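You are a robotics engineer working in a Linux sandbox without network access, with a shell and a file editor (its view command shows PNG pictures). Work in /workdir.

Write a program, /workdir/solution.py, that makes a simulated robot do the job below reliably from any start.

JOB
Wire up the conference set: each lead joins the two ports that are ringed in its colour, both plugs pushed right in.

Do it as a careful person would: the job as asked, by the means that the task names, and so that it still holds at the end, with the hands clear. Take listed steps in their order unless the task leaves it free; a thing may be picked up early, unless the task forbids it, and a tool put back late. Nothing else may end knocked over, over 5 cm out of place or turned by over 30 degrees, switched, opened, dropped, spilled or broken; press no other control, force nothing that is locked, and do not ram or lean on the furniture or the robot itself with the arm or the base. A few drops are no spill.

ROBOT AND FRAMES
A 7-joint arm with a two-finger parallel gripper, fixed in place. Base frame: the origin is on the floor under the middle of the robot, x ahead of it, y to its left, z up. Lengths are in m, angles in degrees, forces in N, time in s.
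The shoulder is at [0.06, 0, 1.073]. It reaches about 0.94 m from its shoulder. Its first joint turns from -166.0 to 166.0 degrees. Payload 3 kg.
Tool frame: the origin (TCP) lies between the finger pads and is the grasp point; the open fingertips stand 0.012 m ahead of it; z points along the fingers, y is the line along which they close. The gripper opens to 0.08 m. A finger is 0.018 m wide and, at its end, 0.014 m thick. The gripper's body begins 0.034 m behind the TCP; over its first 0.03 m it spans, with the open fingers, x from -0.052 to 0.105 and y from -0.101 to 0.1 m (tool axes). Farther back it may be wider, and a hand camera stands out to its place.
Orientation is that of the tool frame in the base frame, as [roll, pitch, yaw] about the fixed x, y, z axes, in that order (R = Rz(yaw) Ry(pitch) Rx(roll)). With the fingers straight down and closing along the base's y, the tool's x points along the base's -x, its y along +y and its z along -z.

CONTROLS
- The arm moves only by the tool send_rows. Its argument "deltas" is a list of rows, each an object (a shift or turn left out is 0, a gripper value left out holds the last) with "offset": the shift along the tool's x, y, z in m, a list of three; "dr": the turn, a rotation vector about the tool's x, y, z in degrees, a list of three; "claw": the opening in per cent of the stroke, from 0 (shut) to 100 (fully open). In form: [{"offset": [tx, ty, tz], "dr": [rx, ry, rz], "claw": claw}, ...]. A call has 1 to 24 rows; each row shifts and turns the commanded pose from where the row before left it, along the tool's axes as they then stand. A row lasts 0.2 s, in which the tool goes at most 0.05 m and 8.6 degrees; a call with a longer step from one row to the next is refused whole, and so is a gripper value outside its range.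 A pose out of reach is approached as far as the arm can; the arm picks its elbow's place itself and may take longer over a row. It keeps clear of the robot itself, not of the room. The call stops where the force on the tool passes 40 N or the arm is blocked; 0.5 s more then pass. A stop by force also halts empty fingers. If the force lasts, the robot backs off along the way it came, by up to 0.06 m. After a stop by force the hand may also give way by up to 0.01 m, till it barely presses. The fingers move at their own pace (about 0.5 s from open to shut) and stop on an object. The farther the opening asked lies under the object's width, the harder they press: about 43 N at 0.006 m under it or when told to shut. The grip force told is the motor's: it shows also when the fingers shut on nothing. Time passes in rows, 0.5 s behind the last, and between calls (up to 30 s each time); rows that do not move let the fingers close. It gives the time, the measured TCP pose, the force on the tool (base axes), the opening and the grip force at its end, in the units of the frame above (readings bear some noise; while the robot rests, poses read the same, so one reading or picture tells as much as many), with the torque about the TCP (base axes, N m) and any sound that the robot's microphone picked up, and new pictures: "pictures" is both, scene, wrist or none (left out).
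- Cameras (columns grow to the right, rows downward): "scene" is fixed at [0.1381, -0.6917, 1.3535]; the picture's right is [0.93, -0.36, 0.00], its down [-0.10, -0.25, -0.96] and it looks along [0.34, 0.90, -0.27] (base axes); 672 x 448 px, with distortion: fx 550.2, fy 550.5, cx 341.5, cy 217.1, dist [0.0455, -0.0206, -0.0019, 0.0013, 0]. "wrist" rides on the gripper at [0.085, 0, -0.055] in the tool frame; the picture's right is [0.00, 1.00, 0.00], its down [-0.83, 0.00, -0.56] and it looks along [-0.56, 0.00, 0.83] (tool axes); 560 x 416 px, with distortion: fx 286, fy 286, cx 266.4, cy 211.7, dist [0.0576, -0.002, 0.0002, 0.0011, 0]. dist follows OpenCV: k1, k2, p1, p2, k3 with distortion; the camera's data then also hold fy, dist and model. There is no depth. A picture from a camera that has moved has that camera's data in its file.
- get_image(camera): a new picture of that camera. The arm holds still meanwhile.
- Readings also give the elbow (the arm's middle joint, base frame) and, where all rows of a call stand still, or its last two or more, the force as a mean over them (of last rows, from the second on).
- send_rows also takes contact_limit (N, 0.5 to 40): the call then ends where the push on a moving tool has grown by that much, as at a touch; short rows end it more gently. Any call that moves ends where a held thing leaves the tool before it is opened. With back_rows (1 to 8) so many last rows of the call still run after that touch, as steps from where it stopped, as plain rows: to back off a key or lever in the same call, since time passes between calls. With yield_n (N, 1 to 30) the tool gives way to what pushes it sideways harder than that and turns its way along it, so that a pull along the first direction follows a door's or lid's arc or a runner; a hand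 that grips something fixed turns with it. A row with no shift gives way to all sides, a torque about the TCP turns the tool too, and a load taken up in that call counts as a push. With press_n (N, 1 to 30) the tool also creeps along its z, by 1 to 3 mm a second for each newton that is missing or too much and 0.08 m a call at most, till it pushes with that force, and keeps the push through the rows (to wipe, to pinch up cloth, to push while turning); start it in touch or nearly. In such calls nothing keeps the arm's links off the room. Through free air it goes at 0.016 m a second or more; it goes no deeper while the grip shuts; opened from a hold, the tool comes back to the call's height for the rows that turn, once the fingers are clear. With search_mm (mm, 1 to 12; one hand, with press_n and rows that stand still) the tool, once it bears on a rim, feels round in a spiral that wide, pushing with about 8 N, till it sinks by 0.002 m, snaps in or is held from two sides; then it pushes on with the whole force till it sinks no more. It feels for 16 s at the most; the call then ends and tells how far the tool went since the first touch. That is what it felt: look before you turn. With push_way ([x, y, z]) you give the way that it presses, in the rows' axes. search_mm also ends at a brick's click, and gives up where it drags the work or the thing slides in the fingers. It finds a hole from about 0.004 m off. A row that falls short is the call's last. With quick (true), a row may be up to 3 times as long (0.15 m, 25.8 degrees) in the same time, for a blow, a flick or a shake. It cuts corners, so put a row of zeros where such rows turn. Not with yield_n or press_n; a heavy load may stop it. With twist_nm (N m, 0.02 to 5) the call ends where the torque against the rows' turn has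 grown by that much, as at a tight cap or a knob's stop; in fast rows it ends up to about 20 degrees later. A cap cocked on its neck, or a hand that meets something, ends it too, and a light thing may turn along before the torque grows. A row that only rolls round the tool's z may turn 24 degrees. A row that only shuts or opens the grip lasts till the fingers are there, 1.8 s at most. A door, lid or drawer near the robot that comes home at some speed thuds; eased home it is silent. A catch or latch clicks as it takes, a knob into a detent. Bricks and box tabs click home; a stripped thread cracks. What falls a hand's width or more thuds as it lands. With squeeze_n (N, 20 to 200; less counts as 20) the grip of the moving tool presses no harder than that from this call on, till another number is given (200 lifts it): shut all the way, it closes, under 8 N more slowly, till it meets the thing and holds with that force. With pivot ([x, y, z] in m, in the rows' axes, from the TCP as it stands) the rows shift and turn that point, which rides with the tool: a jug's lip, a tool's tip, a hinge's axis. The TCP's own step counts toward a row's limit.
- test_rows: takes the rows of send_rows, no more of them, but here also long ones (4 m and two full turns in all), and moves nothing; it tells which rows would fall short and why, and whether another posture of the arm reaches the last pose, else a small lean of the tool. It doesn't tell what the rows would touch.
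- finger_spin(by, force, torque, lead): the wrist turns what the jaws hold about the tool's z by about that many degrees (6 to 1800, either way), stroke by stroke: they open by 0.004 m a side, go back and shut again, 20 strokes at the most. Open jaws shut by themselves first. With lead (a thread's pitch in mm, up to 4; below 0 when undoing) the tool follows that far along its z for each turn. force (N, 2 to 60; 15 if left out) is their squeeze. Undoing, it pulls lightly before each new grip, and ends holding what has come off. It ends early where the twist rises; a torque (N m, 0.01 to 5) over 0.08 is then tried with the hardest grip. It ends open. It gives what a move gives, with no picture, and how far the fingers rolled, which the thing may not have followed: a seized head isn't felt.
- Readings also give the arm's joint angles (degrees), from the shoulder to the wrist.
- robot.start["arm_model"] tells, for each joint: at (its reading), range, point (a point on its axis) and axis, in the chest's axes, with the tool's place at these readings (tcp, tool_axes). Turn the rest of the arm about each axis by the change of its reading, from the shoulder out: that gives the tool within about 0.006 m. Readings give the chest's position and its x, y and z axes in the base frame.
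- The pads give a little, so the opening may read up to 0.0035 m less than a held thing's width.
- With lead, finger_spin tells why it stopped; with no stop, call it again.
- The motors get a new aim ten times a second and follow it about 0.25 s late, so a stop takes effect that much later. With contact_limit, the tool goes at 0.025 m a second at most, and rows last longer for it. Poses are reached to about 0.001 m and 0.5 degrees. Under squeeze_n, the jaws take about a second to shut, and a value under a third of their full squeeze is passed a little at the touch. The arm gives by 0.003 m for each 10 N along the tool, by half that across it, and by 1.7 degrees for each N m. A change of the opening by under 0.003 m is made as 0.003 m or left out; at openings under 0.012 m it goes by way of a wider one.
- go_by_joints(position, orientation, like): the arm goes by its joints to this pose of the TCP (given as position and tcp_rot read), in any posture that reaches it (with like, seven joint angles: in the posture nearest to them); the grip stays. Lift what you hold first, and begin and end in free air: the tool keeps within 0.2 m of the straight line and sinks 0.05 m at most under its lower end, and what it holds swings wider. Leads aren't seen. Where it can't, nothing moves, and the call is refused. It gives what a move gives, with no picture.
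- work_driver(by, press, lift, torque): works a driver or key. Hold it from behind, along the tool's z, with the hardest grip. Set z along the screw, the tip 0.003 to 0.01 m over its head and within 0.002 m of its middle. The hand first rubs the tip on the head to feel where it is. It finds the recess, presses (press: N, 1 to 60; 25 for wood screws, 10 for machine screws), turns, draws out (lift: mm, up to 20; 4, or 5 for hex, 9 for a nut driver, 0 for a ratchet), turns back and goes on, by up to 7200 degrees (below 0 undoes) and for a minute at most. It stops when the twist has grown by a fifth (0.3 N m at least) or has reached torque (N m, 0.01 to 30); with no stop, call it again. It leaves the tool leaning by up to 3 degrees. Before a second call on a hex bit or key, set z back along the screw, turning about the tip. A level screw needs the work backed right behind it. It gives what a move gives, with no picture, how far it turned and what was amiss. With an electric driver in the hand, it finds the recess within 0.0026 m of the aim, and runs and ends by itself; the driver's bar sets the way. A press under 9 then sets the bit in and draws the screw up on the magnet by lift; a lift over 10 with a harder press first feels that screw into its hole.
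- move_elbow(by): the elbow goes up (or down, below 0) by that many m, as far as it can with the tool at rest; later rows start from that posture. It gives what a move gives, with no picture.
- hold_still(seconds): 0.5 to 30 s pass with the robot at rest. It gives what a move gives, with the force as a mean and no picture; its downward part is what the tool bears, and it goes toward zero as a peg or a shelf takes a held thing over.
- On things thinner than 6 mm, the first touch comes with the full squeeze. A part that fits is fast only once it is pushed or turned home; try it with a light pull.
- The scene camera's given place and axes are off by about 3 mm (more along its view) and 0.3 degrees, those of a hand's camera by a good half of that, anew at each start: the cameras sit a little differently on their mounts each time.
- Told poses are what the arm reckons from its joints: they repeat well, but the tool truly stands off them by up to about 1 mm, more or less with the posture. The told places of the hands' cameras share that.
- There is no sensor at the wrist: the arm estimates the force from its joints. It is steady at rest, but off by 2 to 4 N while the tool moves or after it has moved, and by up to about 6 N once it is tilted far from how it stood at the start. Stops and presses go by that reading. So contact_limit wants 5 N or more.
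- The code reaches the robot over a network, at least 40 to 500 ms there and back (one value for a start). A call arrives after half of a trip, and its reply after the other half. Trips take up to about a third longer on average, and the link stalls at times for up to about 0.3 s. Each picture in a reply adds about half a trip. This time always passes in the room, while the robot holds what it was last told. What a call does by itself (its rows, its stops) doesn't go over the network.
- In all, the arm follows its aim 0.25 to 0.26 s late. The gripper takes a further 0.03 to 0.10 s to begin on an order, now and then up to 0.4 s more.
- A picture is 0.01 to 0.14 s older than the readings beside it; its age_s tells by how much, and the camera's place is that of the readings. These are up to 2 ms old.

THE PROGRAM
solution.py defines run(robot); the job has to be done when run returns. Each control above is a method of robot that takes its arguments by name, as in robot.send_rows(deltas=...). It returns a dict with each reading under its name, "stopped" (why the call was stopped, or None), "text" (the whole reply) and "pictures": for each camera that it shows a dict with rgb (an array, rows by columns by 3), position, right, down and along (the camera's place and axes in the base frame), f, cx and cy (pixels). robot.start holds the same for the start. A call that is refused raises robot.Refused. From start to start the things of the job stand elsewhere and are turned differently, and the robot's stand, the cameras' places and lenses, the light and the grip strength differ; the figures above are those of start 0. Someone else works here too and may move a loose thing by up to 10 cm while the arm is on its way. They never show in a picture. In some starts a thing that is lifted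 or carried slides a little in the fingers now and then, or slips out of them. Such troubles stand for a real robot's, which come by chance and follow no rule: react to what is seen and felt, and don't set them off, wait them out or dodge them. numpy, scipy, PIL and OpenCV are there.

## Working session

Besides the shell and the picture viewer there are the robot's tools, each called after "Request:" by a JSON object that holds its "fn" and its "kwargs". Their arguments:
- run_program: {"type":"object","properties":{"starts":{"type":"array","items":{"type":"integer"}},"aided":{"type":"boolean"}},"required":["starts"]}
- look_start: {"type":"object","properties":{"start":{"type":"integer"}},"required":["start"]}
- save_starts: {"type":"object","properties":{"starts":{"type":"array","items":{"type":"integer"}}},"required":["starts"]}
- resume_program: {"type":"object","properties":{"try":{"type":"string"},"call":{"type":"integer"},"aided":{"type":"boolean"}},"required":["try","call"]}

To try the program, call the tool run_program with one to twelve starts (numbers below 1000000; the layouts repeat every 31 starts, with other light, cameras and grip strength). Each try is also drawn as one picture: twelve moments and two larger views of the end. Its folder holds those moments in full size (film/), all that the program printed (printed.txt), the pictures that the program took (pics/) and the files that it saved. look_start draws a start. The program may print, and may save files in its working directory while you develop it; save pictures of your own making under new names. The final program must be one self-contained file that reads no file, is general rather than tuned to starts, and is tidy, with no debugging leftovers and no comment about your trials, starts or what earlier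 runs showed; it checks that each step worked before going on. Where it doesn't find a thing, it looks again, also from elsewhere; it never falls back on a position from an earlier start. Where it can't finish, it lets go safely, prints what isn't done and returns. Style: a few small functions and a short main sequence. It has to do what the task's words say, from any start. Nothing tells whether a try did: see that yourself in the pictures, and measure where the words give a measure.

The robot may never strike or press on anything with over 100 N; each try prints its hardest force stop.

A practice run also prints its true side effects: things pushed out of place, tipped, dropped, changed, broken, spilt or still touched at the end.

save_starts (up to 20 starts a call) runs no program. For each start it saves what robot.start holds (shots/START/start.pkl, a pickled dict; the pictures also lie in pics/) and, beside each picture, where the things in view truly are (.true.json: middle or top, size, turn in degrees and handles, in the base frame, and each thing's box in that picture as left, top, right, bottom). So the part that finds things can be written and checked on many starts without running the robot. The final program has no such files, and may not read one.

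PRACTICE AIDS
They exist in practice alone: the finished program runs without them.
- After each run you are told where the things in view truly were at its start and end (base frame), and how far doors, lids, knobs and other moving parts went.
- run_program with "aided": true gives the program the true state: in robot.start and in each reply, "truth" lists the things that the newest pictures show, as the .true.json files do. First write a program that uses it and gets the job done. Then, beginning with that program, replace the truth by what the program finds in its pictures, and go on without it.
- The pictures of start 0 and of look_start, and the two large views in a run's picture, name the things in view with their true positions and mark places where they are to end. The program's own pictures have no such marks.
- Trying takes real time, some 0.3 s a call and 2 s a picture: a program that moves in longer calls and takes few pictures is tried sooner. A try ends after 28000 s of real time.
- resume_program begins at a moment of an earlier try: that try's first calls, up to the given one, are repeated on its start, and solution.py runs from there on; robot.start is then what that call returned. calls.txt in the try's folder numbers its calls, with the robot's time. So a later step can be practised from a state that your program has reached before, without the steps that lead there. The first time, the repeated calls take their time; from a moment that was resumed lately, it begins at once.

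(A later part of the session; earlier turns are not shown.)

```bash
cd /workdir; cat dev/p/a_core.py dev/p/b_ports.py
```

```text
"""Wires up the conference set: each lead joins the two ports ringed in its colour.

All work is done in the row's frame: x runs to the right along the devices, y points at them
(their faces are the plane y = 0) and z is the height over the cupboard's top.
Angles are (tilt, roll, yaw) in degrees; at zero the fingers point down and the hand faces the row.
"""
import itertools
from dataclasses import dataclass

import cv2
import numpy as np
from scipy import ndimage
from scipy.optimize import least_squares
from scipy.spatial.transform import Rotation


@dataclass(frozen=True)
class Kind:
    """What the plugs of one lead are like."""
    hue: float
    hue_span: float
    width: float
    tip: float
    round_tip: bool


KINDS = {
    'red': Kind(2, 16, 0.013, 0.014, True),
    'yellow': Kind(50, 11, 0.019, 0.013, False),
    'green': Kind(130, 30, 0.013, 0.014, True),
    'blue': Kind(221, 16, 0.019, 0.009, False),
    'purple': Kind(272, 24, 0.013, 0.010, True),
}
LABELS = {colour: number for number, colour in enumerate(KINDS, 1)}
HIDDEN = len(LABELS) + 1
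PLUG_LENGTH, PLUG_HEIGHT, EDGE_RADIUS, BOOT_LENGTH, CABLE_RADIUS = 0.030, 0.013, 0.0024, 0.010, 0.0018
RING_RADII, PORT_HEIGHT, ENTERED = (0.0166, 0.0116), 0.048, 0.0045
TALL_DEVICES = {'green': (27, 0.025), 'blue': (22, 0.024), 'red': (22, 0.020)}
ROOM_BESIDE_ROW = 0.23

RIGHT, AHEAD, UP = np.eye(3)
FACING = np.array([[0., -1., 0.], [-1., 0., 0.], [0., 0., -1.]])
STROKE, FINGER_WIDTH, FINGER_THICKNESS = 0.08, 0.018, 0.014
FINGER_HEEL = np.array([0.009, 0., 0.012])
CAMERA_PLACE = np.array([0.085, 0., -0.055])
FREE_ROWS = 300
HAND_BOXES = np.array([
    [[-0.022, -0.101, -0.064], [0.022, 0.101, -0.034]],
    [[-0.032, -0.101, -0.100], [0.032, 0.101, -0.055]],
    [[-0.052, -0.015, -0.084], [0.000, 0.015, -0.044]],
    [[0.066, -0.022, -0.090], [0.093, 0.022, -0.050]],
    [[0.066, -0.022, -0.090], [0.105, 0.022, -0.065]],
])
HAND_CORNERS = np.array([corner for box in HAND_BOXES for corner in itertools.product(*box.T)])
WRIST_BACK, WRIST_ASIDE, EASY_STRETCH = 0.207, 0.088, 0.703


def turned(angles):
    return Rotation.from_euler('xyz', angles, degrees=True).as_matrix()


def attitude(angles):
    return turned(angles) @ FACING


def angles_of(axes):
    return Rotation.from_matrix(axes).as_euler('xyz', degrees=True)


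def norm(vectors):
    return np.linalg.norm(vectors, axis=-1)


# ---------------------------------------------------------------- pictures

def disc(radius):
    return cv2.getStructuringElement(cv2.MORPH_ELLIPSE, (2 * radius + 1,) * 2)


def colour_labels(rgb):
    """Gives each pixel the label of the lead colour that it shows, or 0."""
    sample = rgb[::4, ::4].reshape(-1, 3).astype(np.float32) + 1
    top = sample.max(1)
    grey = (top < 245) & (sample.min(1) > 0.65 * top)
    white = np.ones(3)
    if grey.any():
        sample = sample[grey & (top >= np.percentile(top[grey], 70))]
        white = np.median(sample / sample.mean(1, keepdims=True), 0)
    image = cv2.GaussianBlur((rgb / white).astype(np.float32), (0, 0), 0.6)
    hue, saturation, value = cv2.split(cv2.cvtColor(image, cv2.COLOR_RGB2HSV))
    chroma = saturation * value
    purity = chroma / (value + 10)
    labels = np.zeros(hue.shape, np.uint8)
    around = np.ones((5, 5), np.uint8)
    for colour, kind in KINDS.items():
        own = (np.abs((hue - kind.hue + 180) % 360 - 180) < kind.hue_span) & (chroma > 5)
        purest, strongest = cv2.dilate(purity * own, around), cv2.dilate(chroma * own, around)
        floor = 0.3 if kind.hue < 90 else 0.22
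        labels[own & (purest > floor) & ((chroma > 0.5 * strongest) | (purity > 0.85 * purest))] = LABELS[colour]
    return labels


class View:
    """One picture with its colour labels and its camera's place."""

    def __init__(self, picture):
        self.picture = picture
        self.labels = colour_labels(picture['rgb'])
        self.lens = np.array([[picture['f'], 0, picture['cx']],
                              [0, picture.get('fy', picture['f']), picture['cy']], [0, 0, 1]])
        self.distortion = np.array(picture.get('dist', np.zeros(5)), float)
        self.told_origin = self.origin = np.array(picture['position'], float)
        self.told_axes = self.axes = np.array([picture[key] for key in ('right', 'down', 'along')], float)

    def place(self, origin, axes, mount):
        """Expresses the camera in the given frame, with its mount's shift and turn put right."""
        self.origin = (self.told_origin + mount[:3] @ self.told_axes - origin) @ axes
        self.axes = Rotation.from_rotvec(mount[3:]).as_matrix().T @ self.told_axes @ axes
        return self

    def depth(self, points):
        return (points - self.origin) @ self.axes[2]

    def project(self, points):
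        seen = (points - self.origin) @ self.axes.T
        x, y = (np.clip(seen[..., i] / np.maximum(seen[..., 2], 1e-3), -2, 2) for i in (0, 1))
        k1, k2, p1, p2, k3 = self.distortion
        r2 = x * x + y * y
        scale = 1 + r2 * (k1 + r2 * (k2 + r2 * k3))
        bent = np.stack([x * scale + 2 * p1 * x * y + p2 * (r2 + 2 * x * x),
                         y * scale + 2 * p2 * x * y + p1 * (r2 + 2 * y * y)], -1)
        return bent * self.lens.diagonal()[:2] + self.lens[:2, 2]

    def rays(self, pixels):
        """Unit rays through the pixels, in the camera's axes."""
        flat = cv2.undistortPoints(np.reshape(pixels, (-1, 1, 2)).astype(float), self.lens, self.distortion)[:, 0]
        rays = np.c_[flat, np.ones(len(flat))]
        return rays / norm(rays)[:, None]

    def on_plane(self, rays, axis, level):
        ways = rays @ self.axes
        return self.origin + ways * ((level - self.origin[axis]) / ways[:, axis])[:, None]

    def thickness(self, label):
        """For each pixel, the angle to the edge of its patch of that colour, bridged under crossing cables."""
        own = (self.labels == label).astype(np.uint8)
        crossing = cv2.dilate(((self.labels > 0) & (own == 0)).astype(np.uint8), disc(2))
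        own |= crossing & cv2.morphologyEx(own, cv2.MORPH_CLOSE, disc(9))
        distance = cv2.distanceTransform(own, cv2.DIST_L2, cv2.DIST_MASK_PRECISE)
        return cv2.GaussianBlur(distance, (0, 0), 0.7) / np.float32(self.lens[0, 0])


# ---------------------------------------------------------------- the arm

class Hand:
    """The arm, its gripper and its camera, worked in the row's frame."""

    def __init__(self, robot):
        self.robot = robot
        self.reply = robot.start
        self.origin, self.axes = np.zeros(3), turned([0, 0, -90])
        self.mount = np.zeros(6)
        self.left_bound = -np.inf
        self.sounds = ''

    @property
    def position(self):
        return (np.array(self.reply['position']) - self.origin) @ self.axes

    @property
    def rotation(self):
        return self.axes.T @ turned(self.reply['tcp_rot'])

    @property
    def angles(self):
        return angles_of(self.rotation @ FACING)

    @property
    def shoulder(self):
        start = self.robot.start
        return (np.add(start['chest position'], start['arm_model']['point'][1]) - self.origin) @ self.axes

    def reaches(self, position, angles):
        """Whether the hand stays by the row at this pose, and the arm isn't fully stretched."""
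        axes = attitude(angles)
        span = position - WRIST_BACK * axes[:, 2] - self.shoulder
        stretch = np.hypot(norm(np.cross(span, axes[:, 2])) - WRIST_ASIDE, span @ axes[:, 2])
        return stretch < EASY_STRETCH and position[0] + (HAND_CORNERS @ axes[0]).min() > self.left_bound

    def rows(self, path, step):
        rows, position, rotation = [], self.position, self.rotation
        for goal, angles in path:
            turn = Rotation.from_matrix(rotation.T @ attitude(angles)).as_rotvec(degrees=True)
            count = int(np.ceil(max(norm(goal - position) / step, norm(turn) / 8, 0.5)))
            for i in range(count):
                axes = rotation @ Rotation.from_rotvec(turn * i / count, degrees=True).as_matrix()
                rows.append({'offset': ((goal - position) @ axes / count).tolist(), 'dr': (turn / count).tolist()})
            position, rotation = goal, attitude(angles)
        return rows

    def send(self, rows, **options):
        """Runs the rows and tells whether all of them ran."""
        for first in range(0, len(rows), 24):
            self.reply = self.robot.send_rows(deltas=rows[first:first + 24], **options)
            self.sounds += str(self.reply.get('heard') or '')
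            if self.reply['stopped']:
                return False
        return True

    def follow(self, path, step=0.04, opening=None, **options):
        rows = self.rows(path, step)
        if opening is not None:
            rows[0]['claw'] = 100 * opening / STROKE
        return self.send(rows, **options)

    def shift(self, by, step=0.02, **options):
        return self.follow([(self.position + by, self.angles)], step, **options)

    def grip(self, opening):
        self.send([{'claw': 100 * opening / STROKE}])

    def is_at(self, position, angles):
        return norm(self.position - position) < 0.004 and np.abs(self.angles - angles).max() < 2

    def route(self, position, angles, height):
        """A path that rises to the height, keeps the hand off the row and within reach, and ends at the pose."""
        first, last = np.r_[self.position, self.angles], np.r_[position, angles]
        first[2], last[2] = max(first[2], height), max(last[2], height)
        count = int(max(1, np.ceil(np.abs(last - first)[3:].max() / 16)))
        path = []
        for pose in np.linspace(first, last, count + 1):
            if pose[2] < 0.22:
                pose[1] = min(pose[1], -0.015 - (HAND_CORNERS @ attitude(pose[3:])[1]).max())
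            for _ in range(20 if path else 0):
                if not self.reaches(pose[:3], pose[3:]):
                    pose[0] += 0.005 * np.sign(self.shoulder[0] - pose[0])
            path.append((pose[:3], pose[3:]))
        return path + [(np.asarray(position), angles)]

    def travel(self, position, angles, height=0.11, step=0.045, opening=None):
        """Goes to the pose over everything on the top; tells whether it got there."""
        for _ in range(2):
            if not self.follow(self.route(position, angles, height), step, opening):
                return False
            if self.is_at(position, angles):
                return True
        return False

    def look(self):
        picture = self.robot.get_image(camera='wrist')['pictures']['wrist']
        return View(picture).place(self.origin, self.axes, self.mount)

    def look_from(self, camera, tilt, yaw=0, opening=None):
        """Looks from a camera place; where that is too far, from nearer by and leaning towards it."""
        inward = np.sign(self.shoulder[0] - camera[0])
        for aside in np.arange(0, 0.2, 0.01):
            angles = [tilt, inward * np.degrees(np.arctan2(aside, 0.2)), yaw]
            position = camera + inward * aside * RIGHT - attitude(angles) @ CAMERA_PLACE
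            if self.reaches(position, angles):
                break
        self.travel(position, angles, opening=opening)
        return self.look()

    def glance(self, x):
        """A slanting look at the leads and the faces around x."""
        return self.look_from(np.array([x, -0.28, 0.17]), 16)


# ---------------------------------------------------------------- the ports

@dataclass
class Sighting:
    """A ring in one picture: the rays through its two rims and a rough place from its size."""
    colour: str
    view: View
    rims: list
    centre: np.ndarray
    distance: float


@dataclass(eq=False)
class Port:
    colour: str
    centre: np.ndarray
    on_hub: bool = False
    angles: tuple = (10, 0, 0)
    hold: float = 0.018
    filled: bool = False

    def __str__(self):
        return f"the {self.colour} port of {'the hub' if self.on_hub else 'its device'}"


def sight_rings(view):
    found = []
    for colour, label in LABELS.items():
        contours, tree = cv2.findContours((view.labels == label).astype(np.uint8), cv2.RETR_CCOMP, cv2.CHAIN_APPROX_NONE)
        for index, inner in enumerate(contours):
            if tree[0, index, 3] < 0 or len(inner) < 16:
                continue
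            outer = contours[tree[0, index, 3]]
            (middle, size, _), area = cv2.fitEllipse(outer), cv2.contourArea(outer)
            if (1.3 * cv2.contourArea(inner) < area < 4 * cv2.contourArea(inner)
                    and abs(np.pi / 4 * size[0] * size[1] / area - 1) < 0.04
                    and norm(np.subtract(middle, cv2.fitEllipse(inner)[0])) < 0.08 * size[1]):
                rims = [view.rays(rim[np.linspace(0, len(rim) - 1, 32).astype(int)]) for rim in (outer, inner)]
                distance = sum(RING_RADII) / sum(norm(rim[:, None] - rim).max() / 2 for rim in rims)
                centre = view.told_origin + distance * view.rays(middle)[0] @ view.told_axes
                found.append(Sighting(colour, view, rims, centre, distance))
    return found


def rough_row(hand, sightings):
    """Lays the row's frame along the line that most rings lie on; tells whether there is one."""
    centres = np.array([s.centre for s in sightings]).reshape(-1, 3)
    ranges = np.array([s.distance for s in sightings])
    best = np.zeros(len(centres), bool)
    for a, b in itertools.combinations(centres, 2):
        if norm(b - a) > 0.12 and abs(b[2] - a[2]) < 0.04:
            on_line = norm(np.cross(centres - a, (b - a) / norm(b - a))) < 0.01 + 0.06 * ranges
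            best = on_line if on_line.sum() > best.sum() else best
    if best.sum() < 3:
        return False
    middle = np.average(centres[best], 0, ranges[best] ** -2)
    normal = np.linalg.svd((centres[best] - middle)[:, :2] / ranges[best, None])[2][1]
    normal *= np.sign(normal @ middle[:2])
    hand.origin = middle - PORT_HEIGHT * UP
    hand.axes = turned([0, 0, np.degrees(np.arctan2(-normal[0], normal[1]))])
    return True


def find_row(hand):
    """Finds the row in the first pictures, or else by looking round from further back."""
    sightings = [s for picture in hand.robot.start['pictures'].values() for s in sight_rings(View(picture))]
    back = hand.position - 0.1 * hand.position * [1, 1, 0] / norm(hand.position[:2])
    for yaw in (0, 40, 80, -40, -80):
        if rough_row(hand, sightings):
            return True
        hand.follow([(back, [10, 0, yaw])])
        sightings += sight_rings(hand.look())
    return rough_row(hand, sightings)


def group_rings(hand, sightings):
    """Sorts the sightings by ring, and keeps the two rings of each colour that were seen most."""
    groups = []
    for colour in KINDS:
        own = []
        for s in sorted((s for s in sightings if s.colour == colour), key=lambda s: s.distance):
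            if norm(((s.centre - hand.origin) @ hand.axes - PORT_HEIGHT * UP)[1:]) < 0.03 + 0.1 * s.distance:
                same = [group for group in own if norm(group[0].centre - s.centre) < 0.07]
                same[0].append(s) if same else own.append([s])
        groups += sorted(own, key=len)[-2:]
    return groups


def adjust_row(hand, groups):
    """Fits the row's frame, the rings and the camera's mount to all rims seen; gives the ports."""
    entries = [(number, s) for number, group in enumerate(groups) for s in group]
    ring = np.array([number for number, _ in entries])
    origins = (np.array([s.view.told_origin for _, s in entries]) - hand.origin) @ hand.axes
    axes = np.array([s.view.told_axes for _, s in entries]) @ hand.axes
    rims = np.array([s.rims for _, s in entries])

    def misfit(x):
        mount, (yaw, offset, blur), centres = x[:6], x[6:9], x[9:].reshape(-1, 3)
        frame = turned([0, 0, yaw])
        eyes = ((origins + mount[:3] @ axes) @ frame - offset * AHEAD - centres[ring])[:, None, None]
        ways = rims @ (Rotation.from_rotvec(mount[3:]).as_matrix().T @ axes @ frame)[:, None]
        reach = -eyes[..., 1] / ways[..., 1]
        radii = norm(eyes + ways * reach[..., None])
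        rim_error = (radii - np.array(RING_RADII)[:, None]) / reach - np.array([[blur], [-blur]])
        return np.r_[rim_error.ravel() / 0.008, mount[:3] / 0.002, mount[3:] / 0.003, centres[:, 1] / 0.0005]

    guess = (np.array([group[0].centre for group in groups]) - hand.origin) @ hand.axes * [1, 0, 1]
    x = least_squares(misfit, np.r_[hand.mount, 0, 0, 0, guess.ravel()], loss='soft_l1', x_scale='jac').x
    centres = x[9:].reshape(-1, 3)
    lift = (np.median(centres[:, 2]) - PORT_HEIGHT) * UP
    hand.mount, hand.axes = x[:6], hand.axes @ turned([0, 0, x[6]])
    hand.origin = hand.origin + hand.axes @ (x[7] * AHEAD + lift)
    return [Port(group[0].colour, centre - lift) for group, centre in zip(groups, centres)]


def sweep_rings(hand):
    """Looks along the row both ways, and again from nearer by, till all rings are seen."""
    sightings = []
    for back, height, stride in ((0.28, 0.17, 0.2), (0.22, 0.14, 0.1)):
        for way in (1, -1):
            for x in way * np.arange(stride / 2, 1, stride):
                sightings += sight_rings(hand.look_from(np.array([x, -back, height]), 20))
                groups = group_rings(hand, sightings)
                if len(groups) == 2 * len(KINDS):
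                    return sightings
                ends = [way * (group[0].centre - hand.origin) @ hand.axes[:, 0] for group in groups]
                if way * x > max(ends, default=0.3):
                    break
    return sightings


def choose_approach(hand, port, ports):
    """Leans the hand back as far as the device's height and the arm's reach ask for."""
    beside = [other for other in ports if other is not port and norm(other.centre - port.centre) < 0.07]
    port.on_hub = bool(beside)
    least, port.hold = (10, 0.018) if port.on_hub else TALL_DEVICES.get(port.colour, (10, 0.018))
    inward = np.sign(hand.shoulder[0] - port.centre[0])
    options = [(tilt, 0, 0) for tilt in (10, 16, 22, 27) if tilt >= least]
    if KINDS[port.colour].round_tip:
        options += [(27, inward * roll, 0) for roll in (8, 16, 22, 28)]
    seated = port.centre + [0, -0.015, 0.01]
    port.angles = next((angles for angles in options if hand.reaches(seated, angles)), options[-1])


def measure_ports(hand):
    """Finds all ports, then measures each from close by with the hand as it will plug it."""
    sightings = sweep_rings(hand)
    if len(group_rings(hand, sightings)) < 3:
        return []
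    ports = adjust_row(hand, group_rings(hand, sightings))
    close_views = {}
    for port in sorted(ports, key=lambda port: port.centre[0]):
        choose_approach(hand, port, ports)
        hand.travel(port.centre + turned([0, port.angles[1], 0]) @ [0, -0.05, 0.027], port.angles, 0.07, opening=STROKE)
        close_views[port] = hand.look()
        sightings += sight_rings(close_views[port])
    hub = np.median([port.centre[0] for port in ports])
    for yaw in (-45, 45):
        sightings += sight_rings(hand.look_from(hub * RIGHT + turned([0, 0, yaw]) @ [0, -0.27, 0.17], 12, yaw))
    for roll in (35, -35):
        hand.travel(hub * RIGHT + PORT_HEIGHT * UP + turned([0, roll, 0]) @ [0, -0.1, 0.075], [15, roll, 0])
        sightings += sight_rings(hand.look())
    groups = group_rings(hand, sightings)
    measured = adjust_row(hand, groups)
    for port, group in zip(measured, groups):
        choose_approach(hand, port, measured)
        close = [s for s in group for old, view in close_views.items()
                 if s.view is view and old.colour == port.colour and abs(old.centre[0] - port.centre[0]) < 0.03]
        if close:
            view = close[0].view.place(hand.origin, hand.axes, hand.mount)
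            rims = [view.on_plane(rim, 1, port.centre[1])[:, ::2] for rim in close[0].rims]
            port.centre[::2] = least_squares(
                lambda centre: np.concatenate([norm(rim - centre) - radius for rim, radius in zip(rims, RING_RADII)]),
                port.centre[::2]).x
    hand.left_bound = min(port.centre[0] for port in measured) - ROOM_BESIDE_ROW
    return measured
```

```bash
cd /workdir; cat dev/p/c_leads.py
```

```text
# ---------------------------------------------------------------- the leads

@dataclass
class Plug:
    """A plug's body: its middle, and its axes (across, towards the tip, up) as columns."""
    colour: str
    centre: np.ndarray
    axes: np.ndarray
    match: float = 0.0
    misfit: float = np.inf

    @property
    def kind(self):
        return KINDS[self.colour]

    @property
    def front(self):
        return self.centre + PLUG_LENGTH / 2 * self.axes[:, 1]

    def own(self, points):
        return (points - self.centre) @ self.axes

    def moved(self, by):
        return Plug(self.colour, self.centre + by, self.axes)

    def rested(self):
        """The plug laid flat on the top, unless it clearly lies on something."""
        if self.centre[2] > PLUG_HEIGHT / 2 + 0.0013:
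            return self
        return Plug(self.colour, np.r_[self.centre[:2], PLUG_HEIGHT / 2], turned([0, 0, angles_of(self.axes)[2]]))

    def balls(self):
        """The plug filled with balls: rows of x, y, z, radius."""
        side, end = self.kind.width / 2 - 0.0025, PLUG_LENGTH / 2
        body = [(x, y, z, 0.0025) for x in (-side, 0, side) for y in np.linspace(0.0025 - end, end - 0.0025, 6)
                for z in (-0.004, 0.004)]
        boot = [(0, -end - 0.003, 0, 0.0036), (0, -end - 0.008, 0, 0.003)]
        tip = [(x, end + y * (self.kind.tip - 0.002), 0, 0.0025) for x in (0.004 - side, side - 0.004) for y in (0.5, 1)]
        balls = np.array(body + boot + tip)
        return np.c_[self.centre + balls[:, :3] @ self.axes.T, balls[:, 3]]

    def shapes(self):
        """Corner points of the body, the boot and the tip, each a convex shape."""
        half = np.array([self.kind.width - 0.0004, PLUG_LENGTH, PLUG_HEIGHT]) / 2
        signs = np.array(list(itertools.product((-1, 1), repeat=3)))
        ways = np.array(list(itertools.product((0., 1.), repeat=3))[1:])
        body = np.concatenate([signs * (half + EDGE_RADIUS * (way / norm(way) - 1)) for way in ways])
        around = np.array([[np.cos(a), 0, np.sin(a)] for a in np.arange(8) * np.pi / 4])
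        boot = np.r_[0.004 * around - half[1] * AHEAD, 0.0024 * around - (half[1] + BOOT_LENGTH + 0.002) * AHEAD]
        tip = signs * [half[0] - 0.003, self.kind.tip / 2, 0.004] + (half[1] + self.kind.tip / 2) * AHEAD
        return [self.centre + shape @ self.axes.T for shape in (body, boot, tip)]


def inside(view, corners, pixels):
    """How many pixels deep each pixel lies in the outline of a convex shape."""
    points = view.project(corners)
    outline = points[cv2.convexHull(points.astype(np.float32), returnPoints=False)[:, 0]]
    edges = np.roll(outline, -1, 0) - outline
    normals = edges[:, ::-1] * [-1, 1] / (norm(edges)[:, None] + 1e-9)
    return (normals @ pixels.T - (normals * outline).sum(1)[:, None]).min(0)


def fit_plug(views, guess, slack):
    """Moves a plug till its outline fits its colour in the views.

    slack is how unsure the guess is: across, along and up in m, then pitch and yaw in degrees.
    """
    patches = []
    for view in views:
        spots = view.project(np.concatenate(guess.shapes()[:2]))
        low = np.maximum(spots.min(0).astype(int) - 12, 0)
        high = np.minimum(spots.max(0).astype(int) + 13, view.labels.shape[::-1])
        if (high - low > 24).all():
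            rows, columns = np.mgrid[low[1]:high[1], low[0]:high[0]].reshape(2, -1)
            labels = view.labels[rows, columns]
            told = (labels == 0) | (labels == LABELS[guess.colour])
            patches.append((view, np.c_[columns, rows][told].astype(float), labels[told] > 0))
    if not patches:
        return Plug(guess.colour, guess.centre, guess.axes)

    def moved(x):
        x = x * slack
        return Plug(guess.colour, guess.centre + guess.axes @ x[:3], guess.axes @ turned([x[3], 0, x[4]]))

    def covers(x, softness):
        shapes = moved(x).shapes()[:2]
        return [0.5 + 0.5 * np.tanh(np.maximum(*(inside(view, shape, pixels) for shape in shapes)) / softness)
                for view, pixels, _ in patches]

    def misfit(x, softness):
        return np.concatenate([0.7 * (cover - own) for cover, (_, _, own) in zip(covers(x, softness), patches)] + [x])

    x = np.zeros(5)
    for softness in (4.0, 1.3):
        x = least_squares(misfit, x, args=(softness,), method='lm', ftol=1e-4, xtol=1e-3, max_nfev=120).x
    plug = moved(x)
    plug.match = min(cover @ own / (cover.sum() + 1) for cover, (_, _, own) in zip(covers(x, 0.5), patches))
    plug.misfit = (misfit(x, 1.3) ** 2).sum()
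    return plug


def lead_balls(views, x):
    """Balls around x that fit inside one colour in all views: rows of x, y, z, radius, label."""
    xs, ys = x + np.arange(-0.13, 0.13, 0.0015), np.arange(-0.245, 0.03, 0.0015)
    zs = np.r_[np.arange(0.0005, 0.016, 0.001), np.arange(0.017, 0.058, 0.002)]
    grid = np.stack(np.meshgrid(xs, ys, zs, indexing='ij'), -1).reshape(-1, len(zs), 3).astype(np.float32)
    pixels = [view.project(grid).astype(np.float32) for view in views]
    seen = [((spots > 0) & (spots < [view.labels.shape[1] - 1, FREE_ROWS])).all(-1) for view, spots in zip(views, pixels)]
    depths = [view.depth(grid).astype(np.float32) for view in views]
    on_face = (grid[..., 1] > -0.015) & (grid[..., 2] > 0.02)
    usable = (np.sum(seen, 0) > 1) & ~on_face
    balls = []
    for label in LABELS.values():
        own = np.where(usable, np.float32(1), np.float32(0))
        for view, spots, shown, depth in zip(views, pixels, seen, depths):
            np.minimum(own, cv2.remap(view.thickness(label), spots, None, cv2.INTER_LINEAR) * depth, out=own, where=shown)
        level = (own - 0.01 * zs * (own > 0)).argmax(1)
        size = own[np.arange(len(own)), level]
        largest = ndimage.maximum_filter(size.reshape(len(xs), -1), 5).ravel()
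        column = np.flatnonzero((size > 0.001) & (size > 0.85 * largest))
        balls.append(np.c_[grid[column, level[column]], size[column], np.full(len(column), label)])
    return np.concatenate(balls)


def find_plugs(views, balls, colour):
    """Fits a plug, whichever way round it fits better, to each thick place of that colour."""
    own = balls[balls[:, 4] == LABELS[colour]]
    thick = own[(own[:, 3] > 0.0036) & (own[:, 2] < 0.026) & (own[:, 1] < 0.025)]
    found = []
    while len(thick) > 3:
        blob = norm(thick[:, :3] - thick[thick[:, 3].argmax(), :3]) < 0.028
        centre = np.average(thick[blob, :3], 0, thick[blob, 3] ** 4)
        thick = thick[~blob]
        near = own[norm(own[:, :3] - centre) < 0.035]
        way = np.linalg.svd((near[:, :2] - centre[:2]) * (near[:, 2:3] < 0.02), full_matrices=False)[2][0]
        yaw = np.degrees(np.arctan2(-way[0], way[1]))
        centre[2] = np.clip(centre[2], PLUG_HEIGHT / 2, 0.012)
        fits = [fit_plug(views, Plug(colour, centre, turned([0, 0, yaw + flip])), [0.006, 0.008, 0.002, 3, 20])
                for flip in (0, 180)]
        best = min(fits, key=lambda plug: plug.misfit)
        if best.match > 0.75 and all(norm(best.centre - other.centre) > 0.012 for other in found):
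            found.append(best.rested())
    return found


class Patch:
    """A stretch of the top, seen from three sides: its loose plugs, and its cables as balls."""

    def __init__(self, hand, place, glance):
        camera = np.array([place[0], min(-0.16, place[1] - 0.015), 0.19])
        self.views = [glance] + [hand.look_from(camera + aside * RIGHT, -8) for aside in (-0.06, 0.06)]
        balls = lead_balls(self.views, place[0])
        self.plugs = [plug for colour in KINDS for plug in find_plugs(self.views, balls, colour)]
        for plug in self.plugs:
            hidden = balls[:, 4] == LABELS[plug.colour]
            for view in self.views:
                spots = view.project(balls[:, :3])
                hidden &= np.maximum(*(inside(view, shape, spots) for shape in plug.shapes()[:2])) > -2
            balls = balls[~hidden]
        balls[balls[:, 3] < 0.0032, 3] = CABLE_RADIUS
        balls[balls[:, 2] < 0.0042, 2] = CABLE_RADIUS
        self.cables = balls

    def lead(self, plug, length):
        """The plug and that much of its cable, as balls."""
        near = (self.cables[:, 4] == LABELS[plug.colour]) & (norm(self.cables[:, :3] - plug.centre) < length)
        return np.r_[plug.balls(), self.cables[near, :4]]

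    def lying_on(self, plug):
        """The loose plugs that would be lifted along with this one."""
        found = []
        for other in self.plugs:
            gaps = self.lead(other, 0.1)[:, None, :3] - self.lead(plug, 0.14)[:, :3]
            crossing = norm(gaps[..., :2]) < 0.0035
            if other.colour != plug.colour and crossing.any() and gaps[crossing, 2].mean() > 0.001:
                found.append(other)
        return found
```

```bash
cd /workdir; cat dev/p/d_act.py
```

```text
# ---------------------------------------------------------------- planning

@dataclass
class Surroundings:
    """What stands round a plug, as balls: other plugs, seated plugs and cables."""
    plugs: np.ndarray
    seated: np.ndarray
    cables: np.ndarray


@dataclass
class Grasp:
    cost: float
    position: np.ndarray
    angles: np.ndarray
    opening: float
    held: Plug


@dataclass
class Nudge:
    """A stroke of the shut fingers: down at a place, then along the top."""
    cost: float
    position: np.ndarray
    tilt: float
    stroke: np.ndarray
    pressing: bool


def seated_plug(port):
    return Plug(port.colour, port.centre - PLUG_LENGTH / 2 * AHEAD, turned([0, port.angles[1], 0]))


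def surroundings(patch, plug, ports):
    behind = plug.own(patch.cables[:, :3])
    own_cable = ((patch.cables[:, 4] == LABELS[plug.colour]) & (np.abs(behind[:, 0]) < 0.012)
                 & (-0.055 < behind[:, 1]) & (behind[:, 1] < 0.03))
    others = patch.cables[~own_cable, :4]
    thick = (others[:, 3] > 0.004) & (others[:, 2] < 0.016)
    return Surroundings(np.concatenate([others[thick]] + [other.balls() for other in patch.plugs if other is not plug]),
                        np.concatenate([others[:0]] + [seated_plug(port).balls() for port in ports if port.filled]),
                        others[~thick])


def overlap(balls, position, rotation, low, high):
    """How deep the deepest ball reaches into a box given in the tool's axes; below 0 if none does."""
    if not len(balls):
        return -1.0
    points = (balls[:, :3] - position) @ rotation
    beyond = np.maximum(low - points, points - high)
    return (balls[:, 3] - norm(np.maximum(beyond, 0)) - np.minimum(beyond.max(1), 0)).max()


def hand_is_clear(position, rotation, around):
    corners = position + HAND_CORNERS @ rotation.T
    solids = np.r_[around.plugs, around.seated]
    return (corners[:, 1].max() < -0.003 and corners[:, 2].min() > 0.008
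            and all(overlap(solids, position, rotation, *box) < 0 for box in HAND_BOXES))


def grasp_pose(plug, tilt, hold, heel, roll):
    """The tool's pose that holds the plug that far behind its front, with the fingers' heel that high on it."""
    rise = heel - PLUG_HEIGHT / 2 - (attitude([tilt, 0, 0]) @ FINGER_HEEL)[2]
    offset = np.array([0, PLUG_LENGTH / 2 - hold - rise * np.tan(np.radians(tilt)), rise])
    axes = plug.axes @ turned([0, roll, 0])
    level = attitude([tilt, 0, 0])
    return plug.centre + axes @ offset, axes @ level, Plug(plug.colour, -offset @ level, level.T)


def plan_grasp(hand, plug, port, around, cable_weight=1.0):
    """The grasp that best keeps other leads out from under and between the fingers, or None."""
    best = None
    wall_side = -np.sign(plug.axes[1, 0])
    holds = [port.hold] if port.hold > 0.02 else [port.hold, port.hold - 0.005, port.hold + 0.005]
    tilts = sorted({port.angles[0], max(port.angles[0], 22)})
    for tilt, hold, heel, roll in itertools.product(tilts, holds, (0.0015, 0.003, 0.0045), (0, 4, 8)):
        position, rotation, held = grasp_pose(plug, tilt, hold, heel, wall_side * roll)
        angles = angles_of(rotation @ FACING)
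        base = 0.04 * (tilt - tilts[0]) + 40 * abs(hold - port.hold) + 60 * heel + 0.04 * roll
        if (best and base > best.cost) or not hand.reaches(position, angles) or not hand_is_clear(position, rotation, around):
            continue
        for play in (0.006, 0.004, 0.0025):
            inner = plug.kind.width / 2 + play
            gap = np.array([[-0.009, -inner, -0.06], [0.009, inner, 0.012]])
            fingers = gap + FINGER_THICKNESS * np.array([[0, -1, 0], [0, 1, 0]])
            lowest = min((position + rotation @ [0.009, side, 0.012])[2] for side in fingers[:, 1])
            blocked = overlap(np.r_[around.plugs, around.seated], position, rotation, *fingers)
            if lowest < 0.001 or blocked > -0.001:
                continue
            cost = (base + 100 * (0.006 - play) + 400 * max(0, blocked + 0.004) + cable_weight * (
                1000 * np.clip(overlap(around.cables, position, rotation, *gap) + 0.0005, 0, 0.004)
                + 150 * np.clip(overlap(around.cables, position, rotation, *fingers), 0, 0.008)))
            if not best or cost < best.cost:
                best = Grasp(cost, position, angles, 2 * inner, held)
    return best


def plan_hook(hand, patch, plug, around):
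    """Where the heel of the shut fingers can come down behind the plug, or else behind its cable."""
    body = plug.balls()
    cable = patch.cables[(patch.cables[:, 4] == LABELS[plug.colour]) & (patch.cables[:, 2] < 0.012), :4]
    lead = np.r_[body, cable[plug.own(cable[:, :3])[:, 1] < -0.02]]
    best = None
    for anchor in [plug.centre + along * plug.axes[:, 1] for along in np.arange(0.008, -0.03, -0.004)] + list(lead[len(body)::4, :3]):
        beside = lead[(np.abs(lead[:, 0] - anchor[0]) < 0.016) & (np.abs(lead[:, 1] - anchor[1]) < 0.035)]
        along = plug.own(anchor)[1]
        on_body = along > -0.024
        for play, tilt in itertools.product((0.005, 0.0015), (20, 30)):
            heel = np.array([anchor[0], (beside[:, 1] + beside[:, 3]).max() + play, 0.005 if on_body else 0.0003])
            rotation = attitude([tilt, 0, 0])
            position = heel - rotation @ FINGER_HEEL
            fingers = np.array([[-0.009, -0.015, -0.06], [0.009, 0.015, 0.012]])
            if (heel[1] > (-0.041 if tilt == 20 else -0.026) or not hand.reaches(position, [tilt, 0, 0])
                    or overlap(np.r_[around.plugs, around.seated], position, rotation, *fingers) > 0):
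                continue
            foreign = around.cables[np.isin(around.cables[:, 0] + around.cables[:, 1], lead[:, 0] + lead[:, 1], invert=True)]
            cost = (25 * norm(anchor - plug.centre + 0.006 * plug.axes[:, 1]) + 60 * (0.005 - play) + 0.02 * (tilt - 20)
                    + (0 if on_body else 1.5) + 150 * np.clip(overlap(foreign, position, rotation, *fingers), 0, 0.008))
            if not best or cost < best.cost:
                best = Nudge(cost, position, tilt, (anchor[1] - heel[1]) * AHEAD + (plug.kind.width / 2 + 0.002) * on_body * AHEAD, False)
    return best


def plan_drag(hand, plug, around):
    """Where the flat of the shut fingers can press on the plug alone."""
    best = None
    for dx, dy in itertools.product((0, -0.007, 0.007, -0.014, 0.014), (0, -0.004, 0.004)):
        position = plug.centre + [dx, dy, PLUG_HEIGHT / 2 + FINGER_HEEL[2]]
        rotation = attitude([0, 0, 0])
        fingers = np.array([[-0.009, -0.015, -0.06], [0.009, 0.015, 0.0135]])
        if (hand.reaches(position, [0, 0, 0]) and hand_is_clear(position, rotation, around)
                and overlap(around.plugs, position, rotation, *fingers) < 0):
            cost = 0.8 + 20 * abs(dx) + 50 * abs(dy) + 300 * np.clip(overlap(around.cables, position, rotation, *fingers), 0, 0.005)
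            if not best or cost < best.cost:
                best = Nudge(cost, position, 0, np.zeros(3), True)
    return best


def plan_nudge(hand, patch, plug, port, around):
    """The hook or drag that brings the plug to where it can be grasped, or None."""
    means = [nudge for nudge in (plan_hook(hand, patch, plug, around), plan_drag(hand, plug, around)) if nudge]
    rows = {plug.centre[1], -0.122, -0.137, -0.152, -0.167} if means else []
    best = None
    for dx, y in itertools.product(np.arange(-0.06, 0.061, 0.015), rows):
        shift = np.array([dx, y - plug.centre[1], 0])
        ways = [nudge for nudge in means if nudge.pressing or abs(dx) < -0.6 * shift[1]]
        if not ways or norm(shift) < 0.012:
            continue
        way = min(ways, key=lambda nudge: nudge.cost)
        cost = way.cost + 8 * abs(shift[1]) + 16 * abs(dx) + 15 * max(0, -shift @ plug.axes[:, 1])
        if best and cost > best.cost:
            continue
        reach = np.array([plug.kind.width / 2 + 0.002, PLUG_LENGTH / 2 + plug.kind.tip, 0.01])
        shoved = max(overlap(around.plugs, plug.centre + part * shift, plug.axes, -reach, reach) for part in np.linspace(0.2, 1, 7))
        grasp = plan_grasp(hand, plug.moved(shift), port, around, 0.2)
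        cost += 250 * np.clip(shoved, 0, 0.012) + (grasp.cost if grasp else 6)
        if not best or cost < best.cost:
            best = Nudge(cost, way.position, way.tilt, way.stroke + shift * (1.1 if way.pressing else 1), way.pressing)
    return best


# ---------------------------------------------------------------- handling

def make_nudge(hand, nudge):
    angles = [nudge.tilt, 0, 0]
    hand.travel(nudge.position + 0.07 * UP, angles, opening=0)
    hand.follow([(nudge.position + 0.015 * UP, angles)], 0.02, contact_limit=12)
    hand.follow([(nudge.position, angles)], 0.002, contact_limit=7)
    if hand.position[2] < nudge.position[2] + 0.005:
        hand.shift(nudge.stroke, 0.006, **({'press_n': 6} if nudge.pressing else {'contact_limit': 15}))
    hand.shift(0.04 * UP - (0 if nudge.pressing else 0.006) * nudge.stroke / norm(nudge.stroke))


FLAT_IN_HAND = np.array([[0., 1., 0.], [-1., 0., 0.], [0., 0., 1.]])


def holds_plug(hand, colour):
    return -0.0035 < hand.reply['opening'] - KINDS[colour].width < 0.001


def pick_up(hand, plug, grasp):
    """Takes the plug; tells whether it alone is in the fingers."""
    along = attitude(grasp.angles)[:, 2]
    if not hand.travel(grasp.position + 0.07 * UP - 0.02 * along, grasp.angles, opening=grasp.opening):
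        return False
    seen = fit_plug([hand.look()], plug, [0.003, 0.003, 0.0002, 0.3, 3])
    if seen.match < 0.7 or norm(seen.centre - plug.centre) > 0.004:
        return False
    position = grasp.position + (seen.centre - plug.centre) * [0.5, 0.5, 0]
    hand.follow([(position - 0.02 * along, grasp.angles)], 0.02)
    hand.follow([(position, grasp.angles)], 0.003, contact_limit=8)
    if norm(hand.position - position) < 0.003:
        hand.grip(0)
        if holds_plug(hand, plug.colour):
            grasp.held = Plug(plug.colour, (plug.centre + (position - grasp.position) - hand.position) @ hand.rotation * [1, 0, 1],
                              turned([0, np.degrees(np.arctan2(*(plug.axes[:, 2] @ hand.rotation)[::2])), 0]) @ FLAT_IN_HAND)
            hand.shift(0.055 * UP, 0.015)
            if holds_plug(hand, plug.colour):
                return True
        hand.grip(grasp.opening)
    hand.shift(0.05 * UP)
    return False


def pose_at_port(held, port, offset):
    """The tool's pose that lines the held plug up with the port, its tip at that offset from the mouth."""
    rotation = seated_plug(port).axes @ held.axes.T
    return port.centre + offset - held.kind.tip * AHEAD - rotation @ held.front, angles_of(rotation @ FACING)


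def measure_held(hand, held):
    """Sees how the plug sits in the fingers: as it was taken, as it has slid, or None if it is lost or far out."""
    position, rotation = hand.position, hand.rotation
    guess = Plug(held.colour, position + rotation @ held.centre, rotation @ held.axes)
    view = hand.look()
    column, row = view.project(guess.centre).round().astype(int)
    view.labels[:row, column - 15:column + 16] = HIDDEN
    seen = fit_plug([view], guess, [0.002, 1e-5, 0.002, 3, 0.2])
    rise = guess.own(seen.front + held.kind.tip * seen.axes[:, 1])[2]
    pitch = angles_of(guess.axes.T @ seen.axes)[0]
    if seen.match < 0.6 or not holds_plug(hand, held.colour) or abs(pitch) > 8:
        return None
    if abs(rise) < 0.0012 and abs(pitch) < 3:
        return held
    return Plug(held.colour, (seen.centre - position) @ rotation * [1, 0, 1], rotation.T @ seen.axes)


def push_in(hand, held, port):
    """Enters the port, feeling for it if the tip meets the rim, and pushes; tells whether the plug snapped home."""
    def tip():
        return hand.position + hand.rotation @ held.front - port.centre + held.kind.tip * AHEAD

    hand.sounds = ''
    hand.shift(0.01 * AHEAD, 0.0007, contact_limit=7)
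    if tip()[1] < ENTERED:
        hand.send([{}] * 3, press_n=12, search_mm=4, push_way=hand.rotation[1].tolist())
    if tip()[1] < ENTERED and norm(tip()[::2]) > 0.0012:
        hand.shift(-0.7 * tip() * [1, 0, 1], 0.001)
    for least_depth, give, force in ((0.0015, 0.008, 24), (0.0035, 0.015, 36)):
        if 'snap' not in hand.sounds and tip()[1] > least_depth:
            hand.shift((held.kind.tip - tip()[1] + give) * AHEAD, 0.001, contact_limit=force)
    return 'snap' in hand.sounds


def insert(hand, taken, port):
    """Carries the held plug to the port and plugs it in; tells whether it is home."""
    above = np.array([0, -0.025, 0.025])
    waiting = above + (0.034 + 0.0007 * abs(port.angles[1])) * np.sign(hand.shoulder[0] - port.centre[0]) * RIGHT
    if not hand.travel(*pose_at_port(taken, port, waiting), 0.08, 0.02):
        return False
    for _ in range(3):
        held = measure_held(hand, taken)
        if held is None:
            return False
        way = [pose_at_port(held, port, offset) for offset in (above, -0.018 * AHEAD, -0.01 * AHEAD)]
        if hand.follow(way, 0.01) and hand.follow([pose_at_port(held, port, -0.003 * AHEAD)], 0.0015) and push_in(hand, held, port):
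            hand.shift(-0.001 * AHEAD)
            hand.grip(held.kind.width + 0.012)
            hand.shift(np.array([0, -0.015, 0.05]))
            return True
        hand.shift(-(held.kind.tip + 0.012) * AHEAD, 0.004)
        hand.follow([pose_at_port(taken, port, above), pose_at_port(taken, port, waiting)], 0.015)
    return False


def put_down(hand, grasp):
    """Lays whatever the fingers hold back where it was taken."""
    if hand.reply['opening'] > 0.002:
        hand.travel(grasp.position + 0.03 * UP, grasp.angles, 0.08, 0.02)
        hand.follow([(grasp.position + 0.003 * UP, grasp.angles)], 0.003, contact_limit=7)
    hand.grip(grasp.opening)
    hand.shift(0.05 * UP)


# ---------------------------------------------------------------- the job

def spot_plugs(view):
    """Rough places of the loose plugs in one view, as (colour, place)."""
    spots = []
    for colour, label in LABELS.items():
        thickness = view.thickness(label)
        rows, columns = np.nonzero(thickness[:FREE_ROWS] > 0.008)
        places = view.on_plane(view.rays(np.c_[columns, rows]), 2, PLUG_HEIGHT / 2) if len(rows) else np.zeros((0, 3))
        radii = thickness[rows, columns] * view.depth(places)
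        for i in np.argsort(-radii):
            if (0.005 < radii[i] < 0.016 and -0.225 < places[i, 1] < 0.02
                    and all(other != colour or norm(place - places[i]) > 0.04 for other, place in spots)):
                spots.append((colour, places[i]))
    return spots


class Job:
    """Keeps track of the ports and of where loose plugs were last seen."""

    def __init__(self, hand, ports):
        self.hand, self.ports, self.spots = hand, ports, []

    def glance(self, x):
        view = self.hand.glance(x)
        fresh = [(colour, place) for colour, place in spot_plugs(view) if abs(place[0] - x) < 0.2]
        self.spots = fresh + [(colour, old) for colour, old in self.spots if abs(old[0] - x) > 0.13
                              and all(colour != other or norm(old - new) > 0.05 for other, new in fresh)]
        return view

    def places(self, colour):
        return [place for other, place in self.spots if other == colour]

    def port_for(self, plug):
        """The free port at the plug's own end of its lead."""
        free = [port for port in self.ports if port.colour == plug.colour and not port.filled]
        return max(free, key=lambda port: port.centre[0] * plug.axes[0, 1], default=None)

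    def locate(self, port):
        """Finds the loose plug that belongs to the port's end of its lead; gives it with its patch."""
        mate = next(other for other in self.ports if other.colour == port.colour and other is not port)
        side = np.sign(port.centre[0] - mate.centre[0])
        xs = [other.centre[0] for other in self.ports]
        stations = sorted(np.arange(min(xs) - 0.2, max(xs) + 0.15, 0.19), key=lambda x: abs(x - port.centre[0]))
        tried = []
        for _ in range(12):
            known = [place for place in self.places(port.colour) if all(norm(place - old) > 0.04 for old in tried)]
            if stations and (not known or len(known) + len(tried) + mate.filled < 2):
                self.glance(stations.pop(0))
            elif known:
                guess = max(known, key=lambda place: side * place[0])
                outermost = len(known) > 1 and not tried
                view = self.glance(guess[0])
                place = min(self.places(port.colour), key=lambda place: norm(place - guess), default=None)
                if place is not None and abs(place[0] - guess[0]) < 0.05:
                    patch = Patch(self.hand, place, view)
                    own = [plug for plug in patch.plugs if plug.colour == port.colour
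                           and (self.port_for(plug) is port or outermost and abs(plug.axes[0, 1]) < 0.7)]
                    if own:
                        return min(own, key=lambda plug: norm(plug.centre - place)), patch
                    tried.append(place)
        return None, None

    def connect(self, port, daring, waiting=()):
        """Tries to fill one port, first dealing with leads that lie on its plug or keep the hand from it."""
        limit = daring
        for _ in range(6):
            plug, patch = self.locate(port)
            if plug is None:
                return
            upper = [other for other in map(self.port_for, patch.lying_on(plug)) if other and other not in waiting]
            around = surroundings(patch, plug, self.ports)
            grasp = None if upper else plan_grasp(self.hand, plug, port, around)
            if upper:
                waiting += (port, upper[0])
                self.connect(upper[0], daring, waiting)
            elif grasp is None or grasp.cost > limit:
                nudge = plan_nudge(self.hand, patch, plug, port, around)
                if nudge is None or nudge.cost > 3 + daring:
                    return
                make_nudge(self.hand, nudge)
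                limit = daring
            elif pick_up(self.hand, plug, grasp):
                port.filled = insert(self.hand, grasp.held, port)
                self.spots = [spot for spot in self.spots if spot[0] != port.colour]
                if port.filled:
                    return
                put_down(self.hand, grasp)
            else:
                limit = max(0.6, grasp.cost - 0.3)


ORDER = [('yellow', True), ('purple', False), ('purple', True), ('red', True), ('green', True),
         ('blue', False), ('blue', True), ('yellow', False), ('red', False), ('green', False)]


def run(robot):
    hand = Hand(robot)
    ports = measure_ports(hand) if find_row(hand) else []
    if len(ports) < 2 * len(KINDS):
        print(f'Not done: only {len(ports)} ringed ports were found, so no lead is plugged in.')
        return
    ports.sort(key=lambda port: ORDER.index((port.colour, port.on_hub)))
    job = Job(hand, ports)
    for daring in (2.5, 4, 8):
        for port in ports:
            if not port.filled:
                job.connect(port, daring)
    hand.travel(np.array([hand.position[0], -0.2, 0.2]), [10, 0, 0])
    for port in ports:
        if not port.filled:
            print(f'Not done: {port} has no plug.')
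```

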